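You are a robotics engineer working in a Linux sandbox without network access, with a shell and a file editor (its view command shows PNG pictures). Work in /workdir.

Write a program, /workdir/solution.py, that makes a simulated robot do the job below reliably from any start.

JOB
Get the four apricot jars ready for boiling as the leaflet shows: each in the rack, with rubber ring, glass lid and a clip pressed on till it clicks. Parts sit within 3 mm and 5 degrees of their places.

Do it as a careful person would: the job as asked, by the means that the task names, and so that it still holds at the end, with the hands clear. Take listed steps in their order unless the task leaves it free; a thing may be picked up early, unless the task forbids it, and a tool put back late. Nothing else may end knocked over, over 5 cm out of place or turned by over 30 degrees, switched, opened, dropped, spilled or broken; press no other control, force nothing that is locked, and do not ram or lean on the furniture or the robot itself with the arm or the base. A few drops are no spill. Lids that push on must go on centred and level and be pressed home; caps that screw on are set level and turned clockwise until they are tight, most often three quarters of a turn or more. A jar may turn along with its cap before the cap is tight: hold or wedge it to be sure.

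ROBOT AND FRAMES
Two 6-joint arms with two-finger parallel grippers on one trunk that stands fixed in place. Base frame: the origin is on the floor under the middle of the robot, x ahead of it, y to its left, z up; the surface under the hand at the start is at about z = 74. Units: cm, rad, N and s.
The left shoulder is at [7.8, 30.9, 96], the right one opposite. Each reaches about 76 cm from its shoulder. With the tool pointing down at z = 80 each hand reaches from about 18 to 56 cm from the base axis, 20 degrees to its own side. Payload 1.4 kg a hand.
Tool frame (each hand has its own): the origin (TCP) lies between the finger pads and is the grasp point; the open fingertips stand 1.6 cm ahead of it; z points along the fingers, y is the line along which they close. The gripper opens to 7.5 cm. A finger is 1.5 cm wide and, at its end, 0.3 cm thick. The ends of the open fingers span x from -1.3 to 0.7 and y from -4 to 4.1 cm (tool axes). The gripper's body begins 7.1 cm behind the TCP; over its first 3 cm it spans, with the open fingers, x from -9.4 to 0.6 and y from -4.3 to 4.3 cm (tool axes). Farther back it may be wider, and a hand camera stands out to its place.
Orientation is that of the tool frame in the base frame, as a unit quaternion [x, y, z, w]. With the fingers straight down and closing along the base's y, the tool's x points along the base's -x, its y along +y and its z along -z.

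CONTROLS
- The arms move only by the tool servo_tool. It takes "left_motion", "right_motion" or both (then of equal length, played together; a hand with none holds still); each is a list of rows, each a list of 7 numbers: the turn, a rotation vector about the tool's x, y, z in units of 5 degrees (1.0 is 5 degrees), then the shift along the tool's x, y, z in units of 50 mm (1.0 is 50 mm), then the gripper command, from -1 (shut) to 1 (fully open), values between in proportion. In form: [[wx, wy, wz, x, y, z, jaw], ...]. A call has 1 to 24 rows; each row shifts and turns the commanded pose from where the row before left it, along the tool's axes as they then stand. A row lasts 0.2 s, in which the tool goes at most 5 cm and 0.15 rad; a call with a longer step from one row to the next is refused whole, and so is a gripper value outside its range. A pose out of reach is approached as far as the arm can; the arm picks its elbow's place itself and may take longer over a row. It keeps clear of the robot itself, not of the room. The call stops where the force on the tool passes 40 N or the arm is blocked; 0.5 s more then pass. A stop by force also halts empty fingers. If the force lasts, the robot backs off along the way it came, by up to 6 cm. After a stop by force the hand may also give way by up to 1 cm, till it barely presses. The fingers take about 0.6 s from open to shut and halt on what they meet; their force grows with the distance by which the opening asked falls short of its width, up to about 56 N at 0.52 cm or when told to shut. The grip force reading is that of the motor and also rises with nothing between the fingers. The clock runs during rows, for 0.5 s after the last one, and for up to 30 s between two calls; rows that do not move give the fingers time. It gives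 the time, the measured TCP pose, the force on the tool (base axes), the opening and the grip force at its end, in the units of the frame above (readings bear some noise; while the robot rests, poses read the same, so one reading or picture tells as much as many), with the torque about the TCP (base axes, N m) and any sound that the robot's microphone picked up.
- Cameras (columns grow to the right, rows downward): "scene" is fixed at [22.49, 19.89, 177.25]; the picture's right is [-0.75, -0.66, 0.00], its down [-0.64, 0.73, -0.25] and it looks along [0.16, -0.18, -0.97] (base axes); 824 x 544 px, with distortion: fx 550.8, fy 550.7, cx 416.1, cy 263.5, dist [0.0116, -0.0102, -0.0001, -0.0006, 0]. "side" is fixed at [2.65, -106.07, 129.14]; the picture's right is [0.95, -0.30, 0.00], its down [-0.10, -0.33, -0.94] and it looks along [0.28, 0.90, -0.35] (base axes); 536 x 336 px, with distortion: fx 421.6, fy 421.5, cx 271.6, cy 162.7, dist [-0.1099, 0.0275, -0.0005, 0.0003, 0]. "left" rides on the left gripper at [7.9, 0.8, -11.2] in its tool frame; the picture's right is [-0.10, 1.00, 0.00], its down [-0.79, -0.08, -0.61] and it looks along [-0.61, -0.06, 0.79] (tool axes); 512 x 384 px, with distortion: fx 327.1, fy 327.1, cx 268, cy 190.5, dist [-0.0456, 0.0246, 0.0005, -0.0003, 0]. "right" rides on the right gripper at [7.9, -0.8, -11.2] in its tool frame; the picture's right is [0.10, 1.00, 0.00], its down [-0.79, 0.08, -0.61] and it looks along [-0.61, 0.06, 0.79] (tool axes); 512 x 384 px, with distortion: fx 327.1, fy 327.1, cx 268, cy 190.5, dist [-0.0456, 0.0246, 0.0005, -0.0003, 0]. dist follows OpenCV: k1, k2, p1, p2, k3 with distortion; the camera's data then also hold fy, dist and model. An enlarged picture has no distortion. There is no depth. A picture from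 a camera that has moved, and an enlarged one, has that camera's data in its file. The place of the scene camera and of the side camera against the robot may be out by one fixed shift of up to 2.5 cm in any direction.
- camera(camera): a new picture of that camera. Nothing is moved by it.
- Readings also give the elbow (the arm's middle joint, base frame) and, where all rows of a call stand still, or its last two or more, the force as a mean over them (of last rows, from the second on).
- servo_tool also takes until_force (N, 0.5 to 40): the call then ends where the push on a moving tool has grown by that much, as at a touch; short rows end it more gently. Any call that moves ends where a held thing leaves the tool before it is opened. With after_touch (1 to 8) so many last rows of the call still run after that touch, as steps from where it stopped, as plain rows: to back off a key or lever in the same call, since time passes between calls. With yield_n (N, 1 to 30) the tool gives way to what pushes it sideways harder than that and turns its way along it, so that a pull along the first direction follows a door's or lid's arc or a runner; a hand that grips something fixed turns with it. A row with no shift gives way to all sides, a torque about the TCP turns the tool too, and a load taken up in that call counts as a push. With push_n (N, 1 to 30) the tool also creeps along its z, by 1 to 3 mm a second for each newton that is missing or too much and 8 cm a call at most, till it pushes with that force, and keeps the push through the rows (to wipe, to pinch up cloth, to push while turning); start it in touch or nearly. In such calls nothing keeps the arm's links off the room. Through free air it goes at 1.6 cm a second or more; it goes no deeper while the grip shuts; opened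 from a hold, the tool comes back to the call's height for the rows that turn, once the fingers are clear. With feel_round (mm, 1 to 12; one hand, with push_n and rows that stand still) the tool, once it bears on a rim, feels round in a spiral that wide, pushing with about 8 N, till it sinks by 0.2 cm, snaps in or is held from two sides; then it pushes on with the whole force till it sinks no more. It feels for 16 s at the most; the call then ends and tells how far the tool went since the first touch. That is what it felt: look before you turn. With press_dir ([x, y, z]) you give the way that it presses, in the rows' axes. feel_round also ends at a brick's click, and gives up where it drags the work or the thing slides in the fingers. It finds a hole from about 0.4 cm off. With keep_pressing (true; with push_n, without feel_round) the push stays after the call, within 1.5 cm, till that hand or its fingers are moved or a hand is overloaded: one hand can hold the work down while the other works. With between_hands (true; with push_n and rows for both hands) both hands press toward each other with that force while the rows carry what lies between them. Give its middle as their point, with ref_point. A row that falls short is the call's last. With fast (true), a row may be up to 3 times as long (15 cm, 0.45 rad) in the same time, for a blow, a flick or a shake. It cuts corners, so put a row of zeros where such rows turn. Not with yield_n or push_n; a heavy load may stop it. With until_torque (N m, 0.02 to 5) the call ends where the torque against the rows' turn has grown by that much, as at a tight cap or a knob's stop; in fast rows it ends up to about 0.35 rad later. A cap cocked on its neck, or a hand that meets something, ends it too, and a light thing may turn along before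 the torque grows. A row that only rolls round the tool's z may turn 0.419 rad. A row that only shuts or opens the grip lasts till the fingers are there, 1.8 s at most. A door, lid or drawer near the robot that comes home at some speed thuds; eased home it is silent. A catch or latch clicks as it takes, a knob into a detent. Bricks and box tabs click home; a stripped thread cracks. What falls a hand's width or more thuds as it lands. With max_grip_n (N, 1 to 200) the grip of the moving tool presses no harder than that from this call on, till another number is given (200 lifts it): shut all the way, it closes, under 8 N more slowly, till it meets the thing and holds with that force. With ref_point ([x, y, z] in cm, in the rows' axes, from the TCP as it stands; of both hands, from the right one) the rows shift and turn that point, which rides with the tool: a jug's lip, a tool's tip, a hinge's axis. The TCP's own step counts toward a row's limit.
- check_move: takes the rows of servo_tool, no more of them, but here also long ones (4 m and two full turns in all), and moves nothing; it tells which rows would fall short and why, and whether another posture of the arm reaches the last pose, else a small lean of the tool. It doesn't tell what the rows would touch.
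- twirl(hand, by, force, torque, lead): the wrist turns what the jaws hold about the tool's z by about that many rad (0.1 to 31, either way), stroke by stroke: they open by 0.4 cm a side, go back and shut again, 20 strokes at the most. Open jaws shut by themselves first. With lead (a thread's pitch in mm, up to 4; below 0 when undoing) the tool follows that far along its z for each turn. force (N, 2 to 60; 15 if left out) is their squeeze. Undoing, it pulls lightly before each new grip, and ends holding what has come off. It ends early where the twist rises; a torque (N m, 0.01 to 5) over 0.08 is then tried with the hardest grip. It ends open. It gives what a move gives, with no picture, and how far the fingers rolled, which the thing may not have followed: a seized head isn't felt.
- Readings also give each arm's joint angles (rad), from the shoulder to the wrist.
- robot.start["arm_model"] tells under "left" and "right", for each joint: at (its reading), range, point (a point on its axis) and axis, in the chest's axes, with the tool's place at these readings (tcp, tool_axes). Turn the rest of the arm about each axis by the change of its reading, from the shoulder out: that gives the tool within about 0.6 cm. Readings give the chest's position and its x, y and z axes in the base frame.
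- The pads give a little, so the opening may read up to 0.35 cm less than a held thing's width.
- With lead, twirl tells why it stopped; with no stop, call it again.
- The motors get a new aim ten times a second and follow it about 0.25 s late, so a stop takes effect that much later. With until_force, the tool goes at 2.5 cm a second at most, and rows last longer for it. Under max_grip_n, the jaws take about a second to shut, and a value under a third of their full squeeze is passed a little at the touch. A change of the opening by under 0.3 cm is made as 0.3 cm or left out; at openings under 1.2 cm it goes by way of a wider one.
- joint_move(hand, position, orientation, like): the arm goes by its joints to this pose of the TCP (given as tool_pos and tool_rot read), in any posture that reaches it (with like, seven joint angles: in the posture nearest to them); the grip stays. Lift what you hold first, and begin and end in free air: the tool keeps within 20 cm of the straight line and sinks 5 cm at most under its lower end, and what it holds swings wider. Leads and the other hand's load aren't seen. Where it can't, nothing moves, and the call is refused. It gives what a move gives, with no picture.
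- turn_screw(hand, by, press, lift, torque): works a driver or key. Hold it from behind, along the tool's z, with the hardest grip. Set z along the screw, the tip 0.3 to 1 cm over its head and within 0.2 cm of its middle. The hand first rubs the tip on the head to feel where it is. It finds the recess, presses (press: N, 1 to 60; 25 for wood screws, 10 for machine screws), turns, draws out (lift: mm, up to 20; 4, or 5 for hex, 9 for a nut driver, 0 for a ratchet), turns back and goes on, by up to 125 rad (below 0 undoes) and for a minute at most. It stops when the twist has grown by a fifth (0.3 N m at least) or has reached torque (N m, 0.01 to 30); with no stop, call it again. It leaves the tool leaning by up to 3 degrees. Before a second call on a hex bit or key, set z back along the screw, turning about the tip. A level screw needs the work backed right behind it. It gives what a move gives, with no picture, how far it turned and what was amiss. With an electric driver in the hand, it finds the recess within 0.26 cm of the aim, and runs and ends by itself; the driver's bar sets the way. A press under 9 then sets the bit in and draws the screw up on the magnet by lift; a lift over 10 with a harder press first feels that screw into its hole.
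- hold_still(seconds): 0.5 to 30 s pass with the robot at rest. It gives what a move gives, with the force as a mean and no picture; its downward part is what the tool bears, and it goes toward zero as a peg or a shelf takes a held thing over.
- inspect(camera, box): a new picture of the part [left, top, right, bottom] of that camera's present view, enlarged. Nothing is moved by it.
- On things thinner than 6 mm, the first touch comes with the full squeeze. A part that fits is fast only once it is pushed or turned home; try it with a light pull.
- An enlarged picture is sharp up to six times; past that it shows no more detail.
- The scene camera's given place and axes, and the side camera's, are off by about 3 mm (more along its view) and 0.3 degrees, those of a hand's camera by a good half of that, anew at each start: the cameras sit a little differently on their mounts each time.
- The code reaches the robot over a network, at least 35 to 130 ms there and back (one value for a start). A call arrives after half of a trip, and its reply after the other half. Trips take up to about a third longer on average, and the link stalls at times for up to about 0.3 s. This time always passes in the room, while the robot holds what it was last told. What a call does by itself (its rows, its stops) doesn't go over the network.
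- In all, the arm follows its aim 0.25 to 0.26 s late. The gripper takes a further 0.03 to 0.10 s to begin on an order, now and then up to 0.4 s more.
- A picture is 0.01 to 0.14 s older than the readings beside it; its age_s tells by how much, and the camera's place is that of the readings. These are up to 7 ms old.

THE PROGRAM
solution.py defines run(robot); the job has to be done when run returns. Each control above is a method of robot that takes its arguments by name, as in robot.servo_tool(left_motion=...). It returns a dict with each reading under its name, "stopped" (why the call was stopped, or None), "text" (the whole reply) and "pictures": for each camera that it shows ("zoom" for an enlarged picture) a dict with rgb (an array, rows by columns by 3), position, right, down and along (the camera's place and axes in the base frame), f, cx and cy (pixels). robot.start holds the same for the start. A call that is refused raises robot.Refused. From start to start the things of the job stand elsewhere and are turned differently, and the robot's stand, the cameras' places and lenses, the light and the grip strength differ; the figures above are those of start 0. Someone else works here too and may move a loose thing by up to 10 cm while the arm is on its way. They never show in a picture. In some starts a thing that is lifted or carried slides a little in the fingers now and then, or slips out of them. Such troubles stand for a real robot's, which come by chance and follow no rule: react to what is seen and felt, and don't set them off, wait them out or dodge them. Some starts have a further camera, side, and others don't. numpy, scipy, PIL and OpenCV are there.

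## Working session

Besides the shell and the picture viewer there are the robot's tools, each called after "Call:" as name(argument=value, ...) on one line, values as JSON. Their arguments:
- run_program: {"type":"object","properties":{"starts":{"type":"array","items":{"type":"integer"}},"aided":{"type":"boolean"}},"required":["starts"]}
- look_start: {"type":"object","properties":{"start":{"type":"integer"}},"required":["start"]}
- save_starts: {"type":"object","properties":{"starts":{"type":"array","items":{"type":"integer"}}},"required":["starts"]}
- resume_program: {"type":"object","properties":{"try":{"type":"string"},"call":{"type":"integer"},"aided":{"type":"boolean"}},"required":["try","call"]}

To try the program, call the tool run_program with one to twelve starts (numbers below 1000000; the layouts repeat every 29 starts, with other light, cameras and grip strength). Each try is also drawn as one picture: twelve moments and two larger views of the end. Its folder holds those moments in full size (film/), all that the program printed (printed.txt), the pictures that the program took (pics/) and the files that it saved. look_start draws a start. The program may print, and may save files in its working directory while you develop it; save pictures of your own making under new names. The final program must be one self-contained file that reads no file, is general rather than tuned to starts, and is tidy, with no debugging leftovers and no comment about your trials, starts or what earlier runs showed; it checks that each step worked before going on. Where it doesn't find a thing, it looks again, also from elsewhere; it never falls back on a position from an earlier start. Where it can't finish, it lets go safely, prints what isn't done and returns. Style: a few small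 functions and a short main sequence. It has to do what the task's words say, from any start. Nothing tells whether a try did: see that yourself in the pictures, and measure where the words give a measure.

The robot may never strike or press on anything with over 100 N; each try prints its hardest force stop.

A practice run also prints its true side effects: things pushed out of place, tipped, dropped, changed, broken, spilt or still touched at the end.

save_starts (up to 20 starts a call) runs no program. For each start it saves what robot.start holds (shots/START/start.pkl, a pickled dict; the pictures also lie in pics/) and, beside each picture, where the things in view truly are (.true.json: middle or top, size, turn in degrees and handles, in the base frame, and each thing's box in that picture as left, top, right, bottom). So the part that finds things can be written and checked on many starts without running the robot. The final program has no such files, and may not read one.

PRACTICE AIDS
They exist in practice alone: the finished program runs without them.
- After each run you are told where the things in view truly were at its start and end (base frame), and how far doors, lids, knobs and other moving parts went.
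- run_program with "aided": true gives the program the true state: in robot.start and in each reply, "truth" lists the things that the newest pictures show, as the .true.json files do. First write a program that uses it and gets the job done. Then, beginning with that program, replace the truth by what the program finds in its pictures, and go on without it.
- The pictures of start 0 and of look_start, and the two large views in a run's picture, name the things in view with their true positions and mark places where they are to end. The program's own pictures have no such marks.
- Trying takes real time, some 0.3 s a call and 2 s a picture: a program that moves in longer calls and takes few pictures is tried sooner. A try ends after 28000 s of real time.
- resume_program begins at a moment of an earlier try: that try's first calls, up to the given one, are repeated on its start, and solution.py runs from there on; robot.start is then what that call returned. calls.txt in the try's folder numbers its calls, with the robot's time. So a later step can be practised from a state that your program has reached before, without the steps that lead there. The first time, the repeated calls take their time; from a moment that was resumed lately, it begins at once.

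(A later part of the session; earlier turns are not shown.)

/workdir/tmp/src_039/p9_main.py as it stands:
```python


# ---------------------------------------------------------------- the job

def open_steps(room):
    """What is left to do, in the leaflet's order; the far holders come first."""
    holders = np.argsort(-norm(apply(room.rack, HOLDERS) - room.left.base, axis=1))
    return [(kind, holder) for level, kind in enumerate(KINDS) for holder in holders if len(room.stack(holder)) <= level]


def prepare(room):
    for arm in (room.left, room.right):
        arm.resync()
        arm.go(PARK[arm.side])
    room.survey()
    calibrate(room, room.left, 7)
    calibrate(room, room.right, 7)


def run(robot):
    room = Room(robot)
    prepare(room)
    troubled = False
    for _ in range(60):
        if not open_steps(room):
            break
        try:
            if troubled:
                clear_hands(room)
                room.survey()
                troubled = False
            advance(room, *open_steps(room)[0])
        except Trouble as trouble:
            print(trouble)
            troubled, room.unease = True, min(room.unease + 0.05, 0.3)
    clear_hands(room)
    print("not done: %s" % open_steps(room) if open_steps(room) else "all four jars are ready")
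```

```bash
cd /workdir && cat src/p5_see.py src/p6_survey.py
```

```text
# ---------------------------------------------------------------- fitting outlines to pictures

# Round edges: radius, height, and which way the two faces beside the edge look (0: seen through glass).
ROUND_EDGES = {
    "jar": [(1.94, 8.4, 0, 0), (1.94, 6.5, 0, 0), (2.87, 7.5, 1, 1), (2.87, 7.0, 1, -1), (2.38, 6.2, 1, 0),
            (2.38, 0.5, 1, -1), (2.77, 0.1, 1, -1)],
    "ring": [(RIM, 0.15, 1, 1), (RIM, -0.15, 1, -1), (RING_HOLE, 0.15, -1, 1), (RING_HOLE, -0.15, -1, -1)],
    "lid": [(2.85, 0.6, 1, 1), (2.85, -0.6, 1, -1), (2.26, 0.6, 0, 0), (2.36, 0.2, 0, 0), (0.77, 0.65, 0, 0)],
}
WALLS = {"jar": [(2.77, 0.4, 6.3), (2.38, 0.5, 6.2)], "ring": [], "lid": [(2.85, -0.5, 0.5)]}
# Cylinders (radius, low, high) whose outlines run just inside and just outside a thing's colour.
PAINT = {"jar": [(2.0, 1.0, 5.8), (2.9, -0.1, 6.8)], "ring": [(2.62, 0.05, 0.1), (3.25, -0.2, 0.2)],
         "lid": [(2.5, 0.3, 0.6), (3.3, -0.6, 0.6)]}
EDGE_LENGTH = {"jar": 60, "ring": 50, "lid": 50, "clip": 30, "fingers": 12}
SHARP_EDGES = {
    "clip": ([polyline(CLIP + Y * y, 0.35) for y in (-STRIP, STRIP)]
             + [polyline([fold - Y * STRIP, fold + Y * STRIP], 0.55) for fold in CLIP]),
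    "fingers": [polyline(finger, 0.15) for finger in FINGERS],
}
# How far a fit may turn (rad) and shift (cm) its guess.
CLOSELY, FREELY, ON_THE_TOP = [0.08] * 3 + [0.4] * 3, [0.1] * 3 + [0.5] * 3, [0.1] * 3 + [0.4, 0.4, 0.15]
RANDOM = np.random.default_rng(0)


def ramp(value, low, high):
    return np.clip((value - low) / (high - low), 0, 1)


def tint(rgb, kind, white):
    """How much each pixel has the colour of that kind of thing, from 0 to 1."""
    r, g, b = np.moveaxis(np.log(cv2.GaussianBlur(np.float32(rgb), (0, 0), 0.8) + 8) - np.float32(white), -1, 0)
    if kind == "jar":
        return ramp(r - b, 0.25, 0.45) * ramp(r - g, 0.1, 0.22) * ramp(g - b - 0.45 * (r - g), -0.02, 0.06)
    if kind == "ring":
        return ramp(r - g, 0.35, 0.6) * ramp(g - b - 0.5 * (r - g), 0.05, -0.05)
    if kind == "lid":
        return ramp(g - (r + b) / 2, 0.04, 0.09) * ramp(g - b, -0.09, -0.02) * ramp(g - b, 0.45, 0.3) * ramp(g - r, 0.0, 0.08)
    if kind == "mat":
        return ramp(b - r, 0.3, 0.45) * ramp(b - g, 0.08, 0.16)
    return np.zeros_like(r)


def edges(rgb):
    """Sharp edges as vectors at twice their angle, faint ones nearly as long as strong ones."""
    logs = cv2.GaussianBlur(np.log(np.float32(rgb) + 20), (0, 0), 0.9)
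    gx, gy = [cv2.Sobel(logs, cv2.CV_32F, *order) for order in ((1, 0), (0, 1))]
    field = cv2.GaussianBlur(np.dstack([(gy * gy - gx * gx).sum(2), -2 * (gx * gy).sum(2)]), (0, 0), 0.8)
    energy = norm(field, axis=2)
    floor = 4 * np.median(energy) + 1e-4
    strength = np.sqrt(energy)
    crest = np.maximum(strength - cv2.GaussianBlur(cv2.erode(strength, np.ones((7, 7))), (0, 0), 2) - 0.5 * np.sqrt(floor), 0)
    return field * (crest / (cv2.dilate(strength, np.ones((5, 5))) + np.sqrt(floor)) * 1.3 / (energy + 1e-9))[..., None]


def arc(eye, radius, z, side, face, rule=np.logical_or):
    points, out = circle(radius, z, int(14 * radius) + 4), circle(1, 0, int(14 * radius) + 4)
    seen = rule(side * ((eye - points) * out).sum(1) >= 0, face * (eye[2] - z) > 0)
    return points[seen], np.cross(Z, out[seen]) * 2 * np.pi * radius / len(points)


def flanks(eye, radius, low, high):
    """The two straight lines in the outline of a cylinder."""
    if norm(eye[:2]) < 1.2 * radius:
        return []
    feet = [rot(Z * (heading(eye) + sign * np.arccos(radius / norm(eye[:2])))) @ X * radius for sign in (1, -1)]
    return [polyline([foot + Z * low, foot + Z * high], 0.45) for foot in feet]


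def outline(kind, eye):
    """Short pieces (middles and spans) of the edges seen from an eye, in the thing's own frame."""
    lines = SHARP_EDGES.get(kind) or ([arc(eye, *edge) for edge in ROUND_EDGES[kind]]
                                      + [line for wall in WALLS[kind] for line in flanks(eye, *wall)])
    return [np.concatenate(part) for part in zip(*lines)]


def marks(view, kind, T):
    """Points of a thing at T with what the picture should hold there: two edge terms and the colour."""
    eye = apply(inv(T), view.T[:3, 3])
    points, spans = outline(kind, eye)
    flat, ends = [view.project(apply(T, p)) @ [1, 1j] / view.scale(T[:3, 3]) for p in (points, points + spans)]
    length, way = np.abs(ends - flat), np.exp(1j * np.angle(ends - flat))
    apart = np.complex64((flat - flat[:, None]) / way[:, None])
    overlap = np.exp(-0.5 * ((apart.real / 0.3) ** 2 + (apart.imag / 0.1) ** 2)) @ length / (0.3 * np.sqrt(2 * np.pi))
    terms = way ** 2 * length / np.maximum(overlap, 1) / EDGE_LENGTH[kind]
    terms = np.c_[terms.real, terms.imag, np.zeros(len(terms))]
    for (radius, low, high), weight in zip(PAINT.get(kind, ()), (0.25, -0.2)):
        lines = [arc(eye, radius, z, 1, face, np.logical_xor) for z, face in ((low, -1), (high, 1))] + flanks(eye, radius, low, high)
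        paint = np.concatenate([line[0] for line in lines])
        points, terms = np.r_[points, paint], np.r_[terms, np.tile(Z * weight / len(paint), (len(paint), 1))]
    return points, np.float32(terms / max(view.inside(view.project(apply(T, points))).mean(), 0.7))


def features(view, kind, blur):
    """The picture's edges and colour, blurred by so many pixels."""
    if "edges" not in view.cache:
        view.cache["edges"] = edges(view.rgb)
    if kind not in view.cache:
        view.cache[kind] = tint(view.rgb, kind, view.white)
    blur = round(max(blur, 0.7), 1)
    if (kind, blur) not in view.cache:
        both = cv2.GaussianBlur(np.float32(np.dstack([view.cache["edges"], view.cache[kind]])), (0, 0), blur)
        both[..., :2] = (both[..., :2] - 0.7 * cv2.blur(both[..., :2], (int(3 * blur + 6) * 2 + 1,) * 2)) * (1 + blur / 4)
        view.cache[kind, blur] = both
    return view.cache[kind, blur]


def fit(view, kind, T, spread, axes=np.eye(3), blurs=(0.12, 0.07, 0.035)):
    """The pose near T that suits the picture best. spread: how far it may be turned and shifted, in the given axes."""
    middle, spread = SHAPE[kind].mean(0), np.asarray(spread, float)
    centre, scale = apply(T, middle), view.scale(apply(T, middle))

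    def poses(x):
        R = Rotation.from_rotvec(x[:, :3] @ axes.T).as_matrix() @ T[:3, :3]
        return R, centre + x[:, 3:] @ axes.T - R @ middle

    def rate(x, points, terms, blur):
        R, p = poses(x)
        pixels = np.float32(view.project(points @ R.transpose(0, 2, 1) + p[:, None]))
        found = cv2.remap(features(view, kind, blur * scale), pixels, None, cv2.INTER_LINEAR)
        return found.reshape(len(x), -1) @ terms.ravel() - 0.004 * ((x / spread) ** 2).sum(1)

    mean, found, ray = np.zeros(6), T, unit(centre - view.T[:3, 3]) @ axes
    for blur in blurs:
        model, weight = marks(view, kind, found), np.diag(1 / spread ** 2 + np.repeat([(1.8 / blur) ** 2, 0.05], 3))
        weight[3:, 3:] += (np.eye(3) - np.outer(ray, ray) * (1 - (3.5 * scale / view.f) ** 2)) / (1.5 * blur) ** 2
        root = np.linalg.cholesky(inv(weight))
        for _ in range(5):
            x = mean + np.r_[np.zeros((1, 6)), RANDOM.standard_normal((99, 6))] @ root.T
            best = x[np.argsort(-rate(x, *model, blur))[:10]]
            moves, mean = best - mean, best.mean(0)
            root = np.linalg.cholesky(0.7 * moves.T @ moves / len(best) + 0.22 * root @ root.T)
        found = pose(*[part[0] for part in poses(mean[None])])
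    points, terms = marks(view, kind, found)
    painted = np.float32(view.project(apply(found, points[terms[:, 2] > 0])))
    colour = cv2.remap(view.cache[kind], painted[None], None, cv2.INTER_LINEAR).mean() if kind in PAINT else 1.0
    return Thing(kind, found, rate(mean[None], points, terms, blurs[-1])[0], colour)


def rests(kind):
    """The ways in which a thing can lie on a level top."""
    if kind == "clip":
        return ([rot(Z * yaw * DEG) @ rot(X * roll * DEG) for yaw in range(0, 360, 12) for roll in (68, 90, 112)]
                + [rot(Z * yaw * DEG) @ rot(X * roll * DEG) for yaw in range(0, 180, 12) for roll in (0, 180)])
    leaning = [rot(axis * 13 * DEG) for axis in circle(1, 0, 8)]
    return [np.eye(3)] + leaning + [rot(axis * np.pi / 2) for axis in circle(1, 0, 30) if kind == "jar"]


def resting(kind, R, spot):
    points = SHAPE[kind] @ R.T
    return pose(R, spot - np.r_[points.mean(0)[:2], points[:, 2].min()])


def likeliest_of(things):
    return max(things, key=lambda thing: thing.score)


def search(view, kind, guesses, within, spread, keep=8):
    """Slide each guessed pose over the picture by up to so many cm, then fit the best of them."""
    centre = apply(guesses[0], SHAPE[kind].mean(0))
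    step = 0.16 * view.scale(centre)
    size, free = 41, int(within / 0.16)
    grid = np.stack(np.meshgrid(*[np.arange(-size - free, size + free + 1)] * 2), -1) * step + view.project(centre)
    patch = cv2.remap(features(view, kind, 1.1 * step), np.float32(grid), None, cv2.INTER_LINEAR)
    found = []
    for T in guesses:
        points, terms = marks(view, kind, T)
        cells = np.clip(np.round((view.project(apply(T, points)) - view.project(centre)) / step).astype(int), -size, size) + size
        template = np.zeros((2 * size + 1, 2 * size + 1, 3), np.float32)
        np.add.at(template, (cells[:, 1], cells[:, 0]), terms)
        _, score, _, place = cv2.minMaxLoc(cv2.matchTemplate(patch, template, cv2.TM_CCORR))
        middle = apply(T, SHAPE[kind].mean(0))
        found.append((score, shift(view.at_height(view.project(middle) + (np.array(place) - free) * step, middle[2])[0] - middle) @ T))
    found.sort(key=lambda f: -f[0])
    rough = sorted((fit(view, kind, T, spread, blurs=(0.12, 0.07)) for _, T in found[:keep]), key=lambda thing: -thing.score)
    return likeliest_of(fit(view, kind, thing.T, spread, blurs=(0.06, 0.035)) for thing in rough[:2])


def both_ways(view, jar):
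    """A jar on its side looks much the same either way round: the fits for the given way and for the other."""
    hinge = shift(apply(jar.T, Z * 3.35))
    across = unit(np.cross(hinge[:3, 3] - view.T[:3, 3], jar.T[:3, 2]))
    return [search(view, "jar", [hinge @ turn(across * (way + tip)) @ inv(hinge) @ jar.T for tip in (0, 0.17, -0.17)],
                   1.0, FREELY) for way in (0, np.pi)]


def recognise(view, kind, guesses, within, spread):
    thing = search(view, kind, guesses, within, spread)
    return likeliest_of(both_ways(view, thing)) if kind == "jar" and lying(thing) else thing


# ---------------------------------------------------------------- the survey of the table

KINDS = ("jar", "ring", "lid", "clip")
SURE = 0.22
LIKELY = {"jar": 0.33, "ring": 0.3, "lid": 0.27, "clip": 0.23}
MAP_MIDDLE, MAP_HALF, MAP_DENSITY = np.array([49.0, 7.0]), np.array([33.0, 57.0]), 6
FOOTPRINT = {"jar": (0, 2.4), "ring": (2.3, 2.9), "lid": (0, 2.8), "clip": (0, 3.0)}
MID_HEIGHT = {"jar": MAT + 4.2, "ring": MAT + 1.15, "lid": MAT + 0.5, "clip": MAT + 0.5}


def table_map(view, z):
    return view.plan(shift((*MAP_MIDDLE, z)), MAP_HALF, MAP_DENSITY)


def to_cells(points):
    return np.int32((np.reshape(points, (-1, 3))[:, :2] - MAP_MIDDLE + MAP_HALF) * MAP_DENSITY)


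def from_cell(cell, z):
    return np.r_[np.array(cell) / MAP_DENSITY + MAP_MIDDLE - MAP_HALF, z]


def disc(radius):
    return cv2.getStructuringElement(cv2.MORPH_ELLIPSE, (2 * int(radius * MAP_DENSITY) + 1,) * 2)


def blank(image, points, radius):
    for cell in to_cells(points).tolist():
        cv2.circle(image, cell, int(radius * MAP_DENSITY), 0, -1)
    return image


def white_of(view, rack):
    """The colour cast of a camera, read off the steel rack."""
    plate = view.plan(rack, 8, 4).reshape(-1, 3).astype(float)
    logs = np.log(plate[(plate.max(1) > 40) & (plate.max(1) < 245)] + 8)
    return np.median(logs - logs.mean(1, keepdims=True), 0) if len(logs) else np.zeros(3)


def find_mats(view):
    """Frames and half sizes of the blue mats."""
    blue = np.uint8(tint(table_map(view, MAT), "mat", view.white) > 0.5)
    for step, radius in ((cv2.MORPH_OPEN, 0.4), (cv2.MORPH_CLOSE, 3.0)):
        blue = cv2.morphologyEx(blue, step, disc(radius))
    boxes = [cv2.minAreaRect(patch) for patch in cv2.findContours(blue, cv2.RETR_EXTERNAL, cv2.CHAIN_APPROX_SIMPLE)[0]
             if cv2.contourArea(patch) > 150 * MAP_DENSITY ** 2]
    return [(pose(rot(Z * angle * DEG), from_cell(middle, MAT)), np.array(size) / MAP_DENSITY / 2) for middle, size, angle in boxes]


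def find_leaflet(view, rack):
    """Points on the leaflet, which leans back from the nearest long straight edge beyond the rack."""
    half, density, lines = np.array([11.0, 42.0]), 4, []
    for yaw in np.arange(-16, 17) * DEG:
        frame = pose(rot(Z * yaw), (rack[0, 3] + 22, rack[1, 3], TABLE))
        grey = np.log(np.float32(view.plan(frame, half, density)).mean(2) + 8)
        step = cv2.dilate(np.abs(cv2.blur(cv2.Sobel(grey, cv2.CV_32F, 1, 0), (1, 5))), np.ones((1, 2)))
        cover = cv2.blur(ramp(step, 0.1, 0.25), (1, 40 * density), borderType=cv2.BORDER_CONSTANT)
        _, score, _, place = cv2.minMaxLoc(cover - np.float32(0.015 * np.arange(cover.shape[1]) / density))
        lines.append((score, frame @ shift(np.r_[np.array(place) / density - half, 0])))
    foot = max(lines, key=lambda line: line[0])[1]
    return apply(foot, [(0.45 * z, y, z) for z in np.arange(0, 30, 1.8) for y in np.arange(-22, 23, 1.8)])


def table_top(rgb, white):
    """Which cells of a map show the pale table or something on it."""
    logs = np.log(cv2.GaussianBlur(np.float32(rgb), (0, 0), 1) + 8)
    change = logs - np.median(logs[logs.mean(2) >= np.median(logs[rgb.any(2)].mean(1))], 0)
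    top = np.uint8((change.mean(2) > -0.55) & (np.ptp(change, axis=2) < 0.22) | (tint(rgb, "mat", white) > 0.5))
    top = np.pad(top, 40)
    for step, radius in ((cv2.MORPH_OPEN, 0.8), (cv2.MORPH_CLOSE, 5.0), (cv2.MORPH_ERODE, 0.6)):
        top = cv2.morphologyEx(top, step, disc(radius))
    return top[40:-40, 40:-40]


def hints(view, kind):
    """How much each cell of the map speaks for that kind of thing: its colour, or for a clip its corners."""
    rgb = table_map(view, MID_HEIGHT[kind])
    if kind != "clip":
        return np.float32(tint(rgb, kind, view.white) * table_top(rgb, view.white))
    grey = cv2.GaussianBlur(np.log(np.float32(rgb).mean(2) + 20), (0, 0), 0.7)
    return np.clip(np.sqrt(np.abs(cv2.cornerMinEigenVal(grey, 7))), 0, 0.06) * table_top(rgb, view.white)


def likeliest(view, kind, hint, known, doubted):
    """The place that looks most like that kind of thing, apart from where known points show and doubted places."""
    eye, z = view.T[:3, 3], MID_HEIGHT[kind]
    known = known[known[:, 2] < eye[2] - 5]
    blank(hint, eye + (known - eye) * (z - eye[2]) / (known[:, 2:] - eye[2]), 1.3)
    reach = np.hypot(*np.mgrid[-20:21, -20:21]) / MAP_DENSITY
    evidence = cv2.filter2D(hint, -1, np.float32((reach >= FOOTPRINT[kind][0]) & (reach <= FOOTPRINT[kind][1])))
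    return from_cell(cv2.minMaxLoc(blank(evidence, doubted, 2.5))[3], z)


class SceneCamera:
    """The fixed camera. The room's frame is its own, set to the height at which the rack stands."""

    def __init__(self, robot):
        self.robot, self.lift, self.white, self.wide = robot, 0.0, np.zeros(3), None

    def look(self, points=None):
        """A picture, enlarged on the given points."""
        if points is None:
            view = self.wide = View(self.robot.camera(camera="scene")["pictures"]["scene"])
        else:
            view = View(self.robot.inspect(camera="scene", box=self.wide.box(points))["pictures"]["zoom"])
        view.T, view.white = shift(Z * self.lift) @ view.given, self.white
        return view


class Room:
    """What is known of the table and the things on it."""

    def __init__(self, robot):
        self.scene, self.left, self.right = SceneCamera(robot), Arm(robot, "left"), Arm(robot, "right")
        self.left.other, self.right.other = self.right, self.left
        self.rack, self.things, self.mats, self.pegs, self.leaflet = None, [], [], [], np.zeros((0, 3))
        self.mirages, self.touched, self.unease = [], set(), 0.0

    def floor(self, points):
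        """Height of whatever lies flat under the points."""
        heights = np.full(np.shape(points)[:-1], TABLE)
        for frame, half in self.mats:
            heights[(np.abs((points - frame[:3, 3]) @ frame[:3, :2]) < half).all(-1)] = MAT
        heights[norm((points - self.rack[:3, 3])[..., :2], axis=-1) < 11.3] = PLATE
        return heights

    def obstacles(self, *but):
        return np.concatenate([TRUNK + self.left.error[17:20], self.leaflet, apply(self.rack, RACK_SHAPE)]
                              + [thing.points for thing in self.things if thing not in but])

    def stack(self, holder):
        return [thing for thing in self.things if thing.holder == holder]

    def due(self, holder):
        """The kind of thing that comes next in a holder; None when it is complete."""
        return (*KINDS, None)[len(self.stack(holder))]

    def beneath(self, point):
        """The seated things right under a point."""
        return [thing for thing in self.things if thing.holder is not None and norm((thing.middle - point)[:2]) < 4.5]

    def loose(self, kind):
        return [thing for thing in self.things if thing.kind == kind and thing.holder is None]

    def missing(self, kind):
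        return len(HOLDERS) - sum(thing.kind == kind for thing in self.things)

    def seat(self, kind, holder):
        """Where that kind of thing belongs in a holder: on the axis of the jar, if that is there."""
        T, stack = self.rack @ shift(HOLDERS[holder] + Z * SEAT[kind]), self.stack(holder)
        return pose(T[:3, :3], np.r_[stack[0].T[:2, 3], T[2, 3]]) if stack else T

    def settle(self, thing, holder):
        """Note that a thing sits in its seat."""
        thing.T, thing.holder = self.seat(thing.kind, holder), holder
        self.touched.discard(holder)

    def doubt(self, holder):
        """Note that the top part in a holder may have come loose."""
        for thing in self.stack(holder)[-1:]:
            thing.holder = None
            self.touched.add(holder)

    def distrust(self, thing):
        """Note that a thing which showed only faintly may be an illusion."""
        if thing.score < 0.3:
            self.mirages.append(thing)

    def find_rack(self):
        wide = self.scene.look()
        for middle in (rough_rack(wide), None if self.rack is None else self.rack[:3, 3]):
            rack = None if middle is None else fit_rack(self.scene.look(middle + CUBE * [13, 13, 1]), middle)
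            if rack is not None:
                break
        else:
            raise Trouble("the rack is not in sight")
        if self.rack is None:
            self.scene.lift, self.scene.white = PLATE - rack[2, 3], white_of(wide, rack)
            self.rack = shift(Z * self.scene.lift) @ rack
            self.scene.look()
            return
        rack = pose(rack[:3, :3], wide.at_height(wide.project(rack[:3, 3]), PLATE)[0])
        rack = rack if rack[:3, 0] @ self.rack[:3, 0] > 0 else rack @ turn(Z * np.pi)
        for thing in self.things:
            thing.T = rack @ inv(self.rack) @ thing.T
        self.rack = rack

    def identify(self, camera, kinds, spot):
        """Note the thing of one of these kinds that rests about there; tells whether the camera shows a new one."""
        view = camera.look(spot + Z * 2.5 + CUBE * [6.5, 6.5, 2.5])
        thing = likeliest_of(recognise(view, kind, [resting(kind, R, spot + Z * (kind == "ring")) for R in rests(kind)],
                                       2.5, ON_THE_TOP) for kind in kinds)
        if thing.score < LIKELY[thing.kind] or any(clash(thing, other) for other in self.things + self.mirages):
            return False
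        self.things.append(thing)
        return True

    def find(self, camera, wide, kinds, tries):
        """Look closely at the likeliest places in a whole picture, till all things of these kinds are known."""
        hint, doubted = hints(wide, kinds[-1]), []
        hands = [apply(arm.T, HAND_SHAPE) for arm in (self.left, self.right)]
        busy = [apply(self.rack, 1.1 * DISC)] + self.pegs if "clip" in kinds else []
        while any(map(self.missing, kinds)) and len(doubted) < tries:
            place = likeliest(wide, kinds[-1], hint, np.concatenate([self.obstacles()] + hands + busy), doubted)
            if not self.identify(camera, list(filter(self.missing, kinds)), np.r_[place[:2], self.floor(place)]):
                doubted.append(place)

    def survey(self):
        """Find the rack, the mats, the leaflet and the loose things anew. The arms have to be parked."""
        former = [thing for thing in self.things if thing.holder is None and not self.beneath(thing.middle)]
        self.things = [thing for thing in self.things if thing.holder is not None]
        self.find_rack()
        if not self.mats:
            self.mats, self.leaflet = find_mats(self.scene.wide), find_leaflet(self.scene.wide, self.rack)
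        for holder in self.touched:
            kind = self.due(holder)
            self.identify(self.scene, [kind], Thing(kind, self.seat(kind, holder)).foot - Z * (kind == "ring"))
        for thing in former:
            if self.missing(thing.kind):
                self.identify(self.scene, [thing.kind], np.r_[thing.middle[:2], self.floor(thing.middle)])
        for kinds, tries in ((["ring"], 3), (["jar"], 3), (["lid"], 3), (KINDS, 6)):
            self.find(self.scene, self.scene.wide, kinds, tries)
            self.pegs = self.pegs or [ring.points for ring in self.loose("ring")]
```

```bash
cd /workdir && cat src/p7_plan.py src/p9_main.py
```

```text
# ---------------------------------------------------------------- choosing grips and ways

# A grip: the tool's pose in the thing's frame, the point between the pads that counts, the opening
# for the approach, the squeeze, and the openings at which the thing is held properly.
Grip = collections.namedtuple("Grip", "T pad opening force widths")
Move = collections.namedtuple("Move", "rating arm thing grip goals goal")
HOVER = 6.0
YAWS = np.arange(0, 360, 15) * DEG
LEANS = np.arange(0.05, 0.86, 0.1)
PARK = {"left": aim(1.3, 0.35, (15, 62, 100)), "right": aim(-1.1, 0.35, (21, -60, 100))}
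MEETING_PLACES = list(itertools.product((33, 39), (-9, -1), (93, 99)))
FINGER_LOWS = np.r_[FINGER, [(-7, 0, -6)]]


def grip_at(frame, pad, opening, force, widths):
    return Grip(frame @ shift(-np.array(pad, float)), np.array(pad, float), opening, force, widths)


def clip_by_legs(frame):
    return grip_at(shift(-Z * 0.9) @ frame, (0, 0, 0.75), OPEN, 45, (6.0, 6.9))


def grips(room, thing, handover=False):
    """Groups of grips; those of one group leave the same choice of poses for setting the thing down."""
    kind = thing.kind
    if kind == "jar":
        leans = np.outer([1, -1], [0.6, 0.75, 0.9, 1.05, 1.57, 1.9, 2.2]).ravel() if lying(thing) else np.arange(0.05, 1.4, 0.1)
        height = 4.4 if lying(thing) else 6.6
        return [[grip_at(aim(yaw, lean, Z * height), (0, 0, 0), OPEN, 40, (5.1, 6.0)) for yaw in YAWS] for lean in leans]
    if kind == "lid":
        return [[grip_at(aim(yaw, lean), (0.2, 0, 1.2), OPEN, 20, (5.3, 6.0)) for yaw in YAWS]
                for lean in np.r_[-0.45:0.7:0.1, 0.7:1.1:0.03]]
    if kind == "ring":
        mat = min(room.mats, key=lambda mat: norm(mat[0][:3, 3] - thing.middle))[0] if room.mats else np.eye(4)
        yaws = heading(mat[:3, 0] @ thing.T[:3, :3]) + np.add.outer(np.arange(4) * 90, [0, -12, 12]).ravel() * DEG
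        return [[grip_at(aim(yaw, lean) @ shift(Y * side * 2.67), (0.1, 0, 1.2), 1.1, 15, (0.2, 0.8)) for yaw in yaws]
                for lean in LEANS[1:] for side in (1, -1)]
    upward = turn(-X * np.round(np.arctan2(*thing.T[2, 1:3]) / (np.pi / 2)) * np.pi / 2)
    pinches = [grip_at(upward @ aim(yaw, 0, Z * 0.3) @ turn(X * roll) @ turn(-Y * lean), (0.05, 0, 1.0), 2.3, 25, (0.05, 1.1))
               for yaw in (0, np.pi) for lean in np.r_[-0.55:0.8:0.1] for roll in (0, 0.2, -0.2, 0.4, -0.4) if lying(thing)]
    if handover:
        return [[grip for grip in pinches if grip.T[2, 1] > 0 and grip.T[0, 2] * grip.T[0, 0] < -0.1]]
    spans = [clip_by_legs(upward @ aim(yaw, lean)) for yaw in (np.pi / 2, -np.pi / 2) for lean in np.r_[-0.45:1.0:0.1]]
    return [[grip] for grip in pinches + spans]


def astride(grip):
    """For a ring: the tool's pose with the open fingers on either side of it, nearer the one opposite the grip."""
    return grip.T @ shift(Y * inv(grip.T)[1, 3] * (1 - 0.5 / 2.67))


def ease(room, arm, T, opening, obstacles):
    """How comfortably the hand stands at T; minus infinity if it cannot."""
    u = arm.solve(T, 0.05)
    if u is None:
        return -np.inf
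    tips = apply(T, np.concatenate([(FINGER_LOWS + Y * opening / 2) * [1, side, 1] for side in (1, -1)]))
    fingers, body = clearance(T, opening, obstacles)
    height = (tips[:, 2] - room.floor(tips)).min()
    if fingers < 0.25 or body < 0.8 or height < -0.55:
        return -np.inf
    margin = np.minimum(u - LOWEST, HIGHEST - u).min()
    return (1.5 * min(fingers, 1.2) + 0.5 * min(body, 3) + 2 * min(height, 0.1) + 4 * min(margin, 0.35)
            - 0.3 * abs(u[4]) - 0.2 * abs(u[5]) + room.unease * RANDOM.standard_normal())


def best(options, rate):
    """The highest rating and the option that has it."""
    return max(((rate(option), option) for option in options), key=lambda rated: rated[0], default=(-np.inf, None))


def best_goal(room, arm, thing, held, opening, goals):
    """The best of the goals for a thing whose pose in the tool's frame is held."""
    obstacles = room.obstacles(thing, *room.beneath(goals[0][:3, 3]))
    return best(goals, lambda goal: ease(room, arm, goal @ inv(held), opening, obstacles))


def plan_move(room, arm, thing, goals):
    """The best way for one arm to take a thing to one of the goals (None: to the other hand)."""
    obstacles, moves = room.obstacles(thing, *room.beneath(thing.middle)), []

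    def rate(grip):
        rating = ease(room, arm, thing.T @ grip.T, grip.opening, obstacles) - 1.5 * abs(np.arcsin(-grip.T[2, 0]) - 0.35) * (thing.kind != "clip")
        if thing.kind == "clip" and lying(thing):
            rating -= 4 * abs(grip.T[2, 2]) + abs(grip.T[1, 0] + 0.25)
        return min(rating, ease(room, arm, thing.T @ astride(grip), OPEN, obstacles)) if thing.kind == "ring" else rating

    for group in grips(room, thing, handover=goals is None):
        rating, grip = best(group, rate)
        if rating > -np.inf:
            end, goal = (0, None) if goals is None else best_goal(room, arm, thing, inv(grip.T), grip.opening, goals)
            moves.append(Move(rating + end, arm, thing, grip, goals, goal))
    rating, move = best(moves, lambda move: move.rating)
    return move if rating > -np.inf else None


def best_move(room, moves):
    return best(filter(None, moves), lambda move: move.rating + (move.arm is room.left))[1]


def turned(T, kind):
    """The poses that are as good as T for that kind of thing."""
    return [T @ turn(Z * yaw) for yaw in ((0, np.pi) if kind == "clip" else YAWS)]


def plan_direct(room, thing, holder):
    """The move that ends in the holder, for a clip on its side by way of both hands."""
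    if thing.kind == "clip" and lying(thing):
        return plan_move(room, room.right, thing, None)
    seats = turned(room.seat(thing.kind, holder), thing.kind)
    return best_move(room, [plan_move(room, arm, thing, seats) for arm in (room.left, room.right)])


def free_spots(room, thing, near):
    """Flat, empty places between the mats' outer edges, the nearest first."""
    corners = [apply(frame, CUBE * np.r_[half, 0]) for frame, half in room.mats] + [apply(room.rack, circle(11, 0))]
    hull, taken = cv2.convexHull(np.float32(np.concatenate(corners)[:, :2])), cKDTree(np.concatenate([room.obstacles(thing)] + room.pegs)[:, :2])
    radius, spots = 5.0 if thing.kind == "jar" else 4.0, []
    for spot in sorted(np.mgrid[20:66:1.5, -40:56:1.5, 0:1].reshape(3, -1).T, key=lambda spot: norm(spot[:2] - near)):
        if (cv2.pointPolygonTest(hull, spot[:2].tolist(), True) > 2 and taken.query(spot[:2])[0] > radius + 1.5
                and all(norm(spot - other) > 5 for other in spots)):
            heights = room.floor(spot + circle(radius, 0, 16))
            if np.ptp(heights) == 0 and heights[0] != PLATE:
                spots.append(spot)
                yield spot + Z * heights[0]


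def stagings(room, thing, spot):
    """Sets of resting poses at a spot from which the thing is easier to take, the most useful first."""
    kind, ahead = thing.kind, heading(spot - (room.left if thing.kind == "jar" else room.right).base)
    if kind != "clip":
        sets = [[rot(Z * yaw) for yaw in YAWS]]
        if kind == "lid":
            sets.append([rot(Z * yaw) @ thing.T[:3, :3] for yaw in YAWS])
        if kind == "jar" and lying(thing):
            sets.append([rot(Z * (ahead + way)) @ rot(X * np.pi / 2) @ rot(Z * yaw) for way in (0, np.pi) for yaw in YAWS])
    elif lying(thing):
        sets = [[rot(Z * (ahead + yaw * DEG)) @ rot(X * np.pi / 2) @ rot(Z * flip) for yaw in yaws for flip in (0, np.pi)]
                for yaws in ((180, 160, 200), (135, 225), (110, 250), (80, 280))]
    else:
        rolls = np.array([80, 68, 58]) if thing.tilt < 1 else np.array([100, 112, 122])
        sets = [[rot(Z * yaw) @ rot(X * way * roll * DEG) for yaw in YAWS for way in (1, -1)] for roll in rolls]
    return [[resting(kind, R, spot) for R in turns] for turns in sets]


def settled(kind, T):
    """How a thing comes to rest when let go at T: a clip that leans far enough falls on its side."""
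    if kind == "lid":
        return resting(kind, np.eye(3), Thing(kind, T).foot)
    if kind != "clip" or not lying(Thing(kind, T)):
        return T
    back = unit(T[:3, 2] * [1, 1, 0])
    return resting(kind, np.c_[np.cross(Z, back), Z, back], Thing(kind, T).foot)


def plan_detour(room, thing, holder):
    """A move to a free spot, if possible to one from which the thing can go straight to the holder."""
    arms = (room.left, room.right)[::1 if thing.kind in ("jar", "ring") else -1]
    near = {"jar": (42, 30), "ring": (42, 30), "lid": (37, 0), "clip": (38, -22)}[thing.kind]
    moves, start = [], thing.T
    for arm, spot in itertools.product(arms, list(itertools.islice(free_spots(room, thing, near), 5))):
        move = next(filter(None, (plan_move(room, arm, thing, goals) for goals in stagings(room, thing, spot))), None)
        if move:
            thing.T = settled(thing.kind, move.goal)
            onward, thing.T = plan_direct(room, thing, holder), start
            if onward:
                return move
            moves.append(move)
    return moves[0] if moves else None


def plan(room, kind, holder):
    """The next move towards getting a thing of that kind into the holder."""
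    things = room.loose(kind)
    stray = [thing for thing in things if room.beneath(thing.middle) or norm((thing.middle - room.rack[:3, 3])[:2]) < 11]
    for choice in (stray, things):
        move = best_move(room, [plan_direct(room, thing, holder) for thing in choice])
        move = move or next(filter(None, (plan_detour(room, thing, holder) for thing in choice)), None)
        if move:
            return move
    raise Trouble("no %s can be taken" % kind)


def plan_take(room, holder):
    """The left hand's grip for the clip in the right hand, and its goals: the seat, or else a stand for the right hand."""
    clip, hand = room.right.load, apply(shift(Z * 100) @ inv(room.right.load.T), HAND_SHAPE)
    stands = ([resting("clip", rot(Z * yaw * DEG), spot) for yaw in (75, 90, 105, 255, 270, 285)] for spot in free_spots(room, clip, (38, -2)))
    for goals in itertools.chain([turned(room.seat("clip", holder), "clip")], itertools.islice(stands, 5)):
        rating, grip = best([clip_by_legs(aim(np.pi / 2, lean)) for lean in LEANS], lambda grip: (
            best_goal(room, room.left, clip, inv(grip.T), OPEN, goals)[0] + 1.5 * grip.T[2, 0]
            + 3 * min(*clearance(shift(Z * 100) @ grip.T, OPEN, hand), 1)))
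        if rating > -np.inf:
            return grip, goals
    raise Trouble("the left hand has no place for a clip")


def plan_meeting(room, grip):
    """A pose in which the right hand holds its clip level, so that the left hand can come down on it with that grip."""
    clip, obstacles = room.right.load, room.obstacles()

    def rate(T):
        if room.right.solve(T, 0.1) is None:
            return -np.inf
        take, higher, hover = [shift(Z * up) @ T @ clip.T @ grip.T for up in (0, 3, HOVER)]
        eases = [ease(room, room.right, T, 1, obstacles)] + [ease(room, room.left, U, OPEN, obstacles) for U in (take, hover)]
        return min(eases) + min(*clearance(higher, OPEN, apply(T, HAND_SHAPE)), 2) - 1.5 * take[2, 2]

    rating, T = best([pose(rot(Z * yaw) @ rot(X * tilt * DEG), place) @ inv(clip.T)
                      for place in MEETING_PLACES for yaw in YAWS for tilt in range(0, 61, 15)], rate)
    if rating == -np.inf:
        raise Trouble("the clip cannot be handed over")
    return T


def raised(arm, T, height):
    """A pose within reach at that height, above T or a little nearer to the shoulder."""
    inward = unit((arm.base - T[:3, 3]) * [1, 1, 0])
    for back, tip in ((0, 0), (3, 0), (0, 0.2), (6, 0), (0, 0.4), (10, 0), (15, 0), (6, 0.4)):
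        via = pose(rot(np.cross(Z, inward) * tip) @ T[:3, :3], T[:3, 3] + Z * (height - T[2, 3]) + inward * back)
        if arm.solve(via, 0.03) is not None:
            return [via]
    return []


def leeway(arm, T, obstacles):
    """Least distance from the hand at T and its load to the obstacles (a tree of points)."""
    load = obstacles.query(apply(T, arm.load.points), distance_upper_bound=4)[0].min() if arm.load else np.inf
    return min(*clearance(T, arm.width, obstacles.data), load)


def travel(room, arm, goal):
    """Go to a pose by a way that keeps the hand and its load clear of everything."""
    if norm(arm.T - goal) < 0.01:
        return
    arm.resync()
    obstacles, ways = cKDTree(np.r_[room.obstacles(), apply(arm.other.T, HAND_SHAPE)]), []
    for height in (0, 86, 91, 96, 101, 106):
        vias = [via for T in (arm.T, goal) if T[2, 3] < height - 1 for via in raised(arm, T, height)]
        if vias or not height:
            path = arm.path(vias + [goal])
            gaps = np.array([leeway(arm, arm.model(u, arm.slack, arm.error), obstacles)
                             for a, b in zip([arm.u] + path, path) for u in ((a + b) / 2, b)])
            ways.append(((np.maximum(3 - gaps, 0) ** 3).sum() + 0.1 * len(path), gaps, path))
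            if gaps.min() >= 3:
                break
    _, gaps, path = min(ways, key=lambda way: way[0])
    if gaps.min() < min(0.6, gaps[0], gaps[-1]) - 0.3:
        raise Trouble("the %s hand has no clear way" % arm.side)
    if arm.follow(path) or norm(arm.miss(goal)) > 3:
        raise Trouble("the %s hand was held up on its way" % arm.side)


# ---------------------------------------------------------------- the job

PATIENCE = 24


def open_steps(room):
    """What is left to do, in the leaflet's order; the far holders come first."""
    far = np.zeros(len(HOLDERS)) if room.rack is None else norm(apply(room.rack, HOLDERS) - room.left.base, axis=1)
    return [(kind, holder) for level, kind in enumerate(KINDS) for holder in np.argsort(-far).tolist()
            if len(room.stack(holder)) <= level]


def get_ready(room):
    """With the hands empty and parked, find the things; get to know the arms if that is not done yet."""
    clear_hands(room)
    room.survey()
    for arm in (room.left, room.right):
        if len(arm.sightings) < 4:
            calibrate(room, arm, 7)


def run(robot):
    room, ready, tries = Room(robot), False, collections.Counter()
    while open_steps(room) and tries[open_steps(room)[0]] < PATIENCE:
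        step = open_steps(room)[0]
        room.unease = 0.04 * min(tries[step], 10)
        tries[step] += 1
        try:
            if ready:
                advance(room, *step)
            else:
                get_ready(room)
            ready = True
        except (Trouble, robot.Refused) as trouble:
            print(trouble)
            ready = False
    with contextlib.suppress(Trouble, robot.Refused):
        clear_hands(room)
    print("not done:", open_steps(room)) if open_steps(room) else print("all four jars are ready")
```

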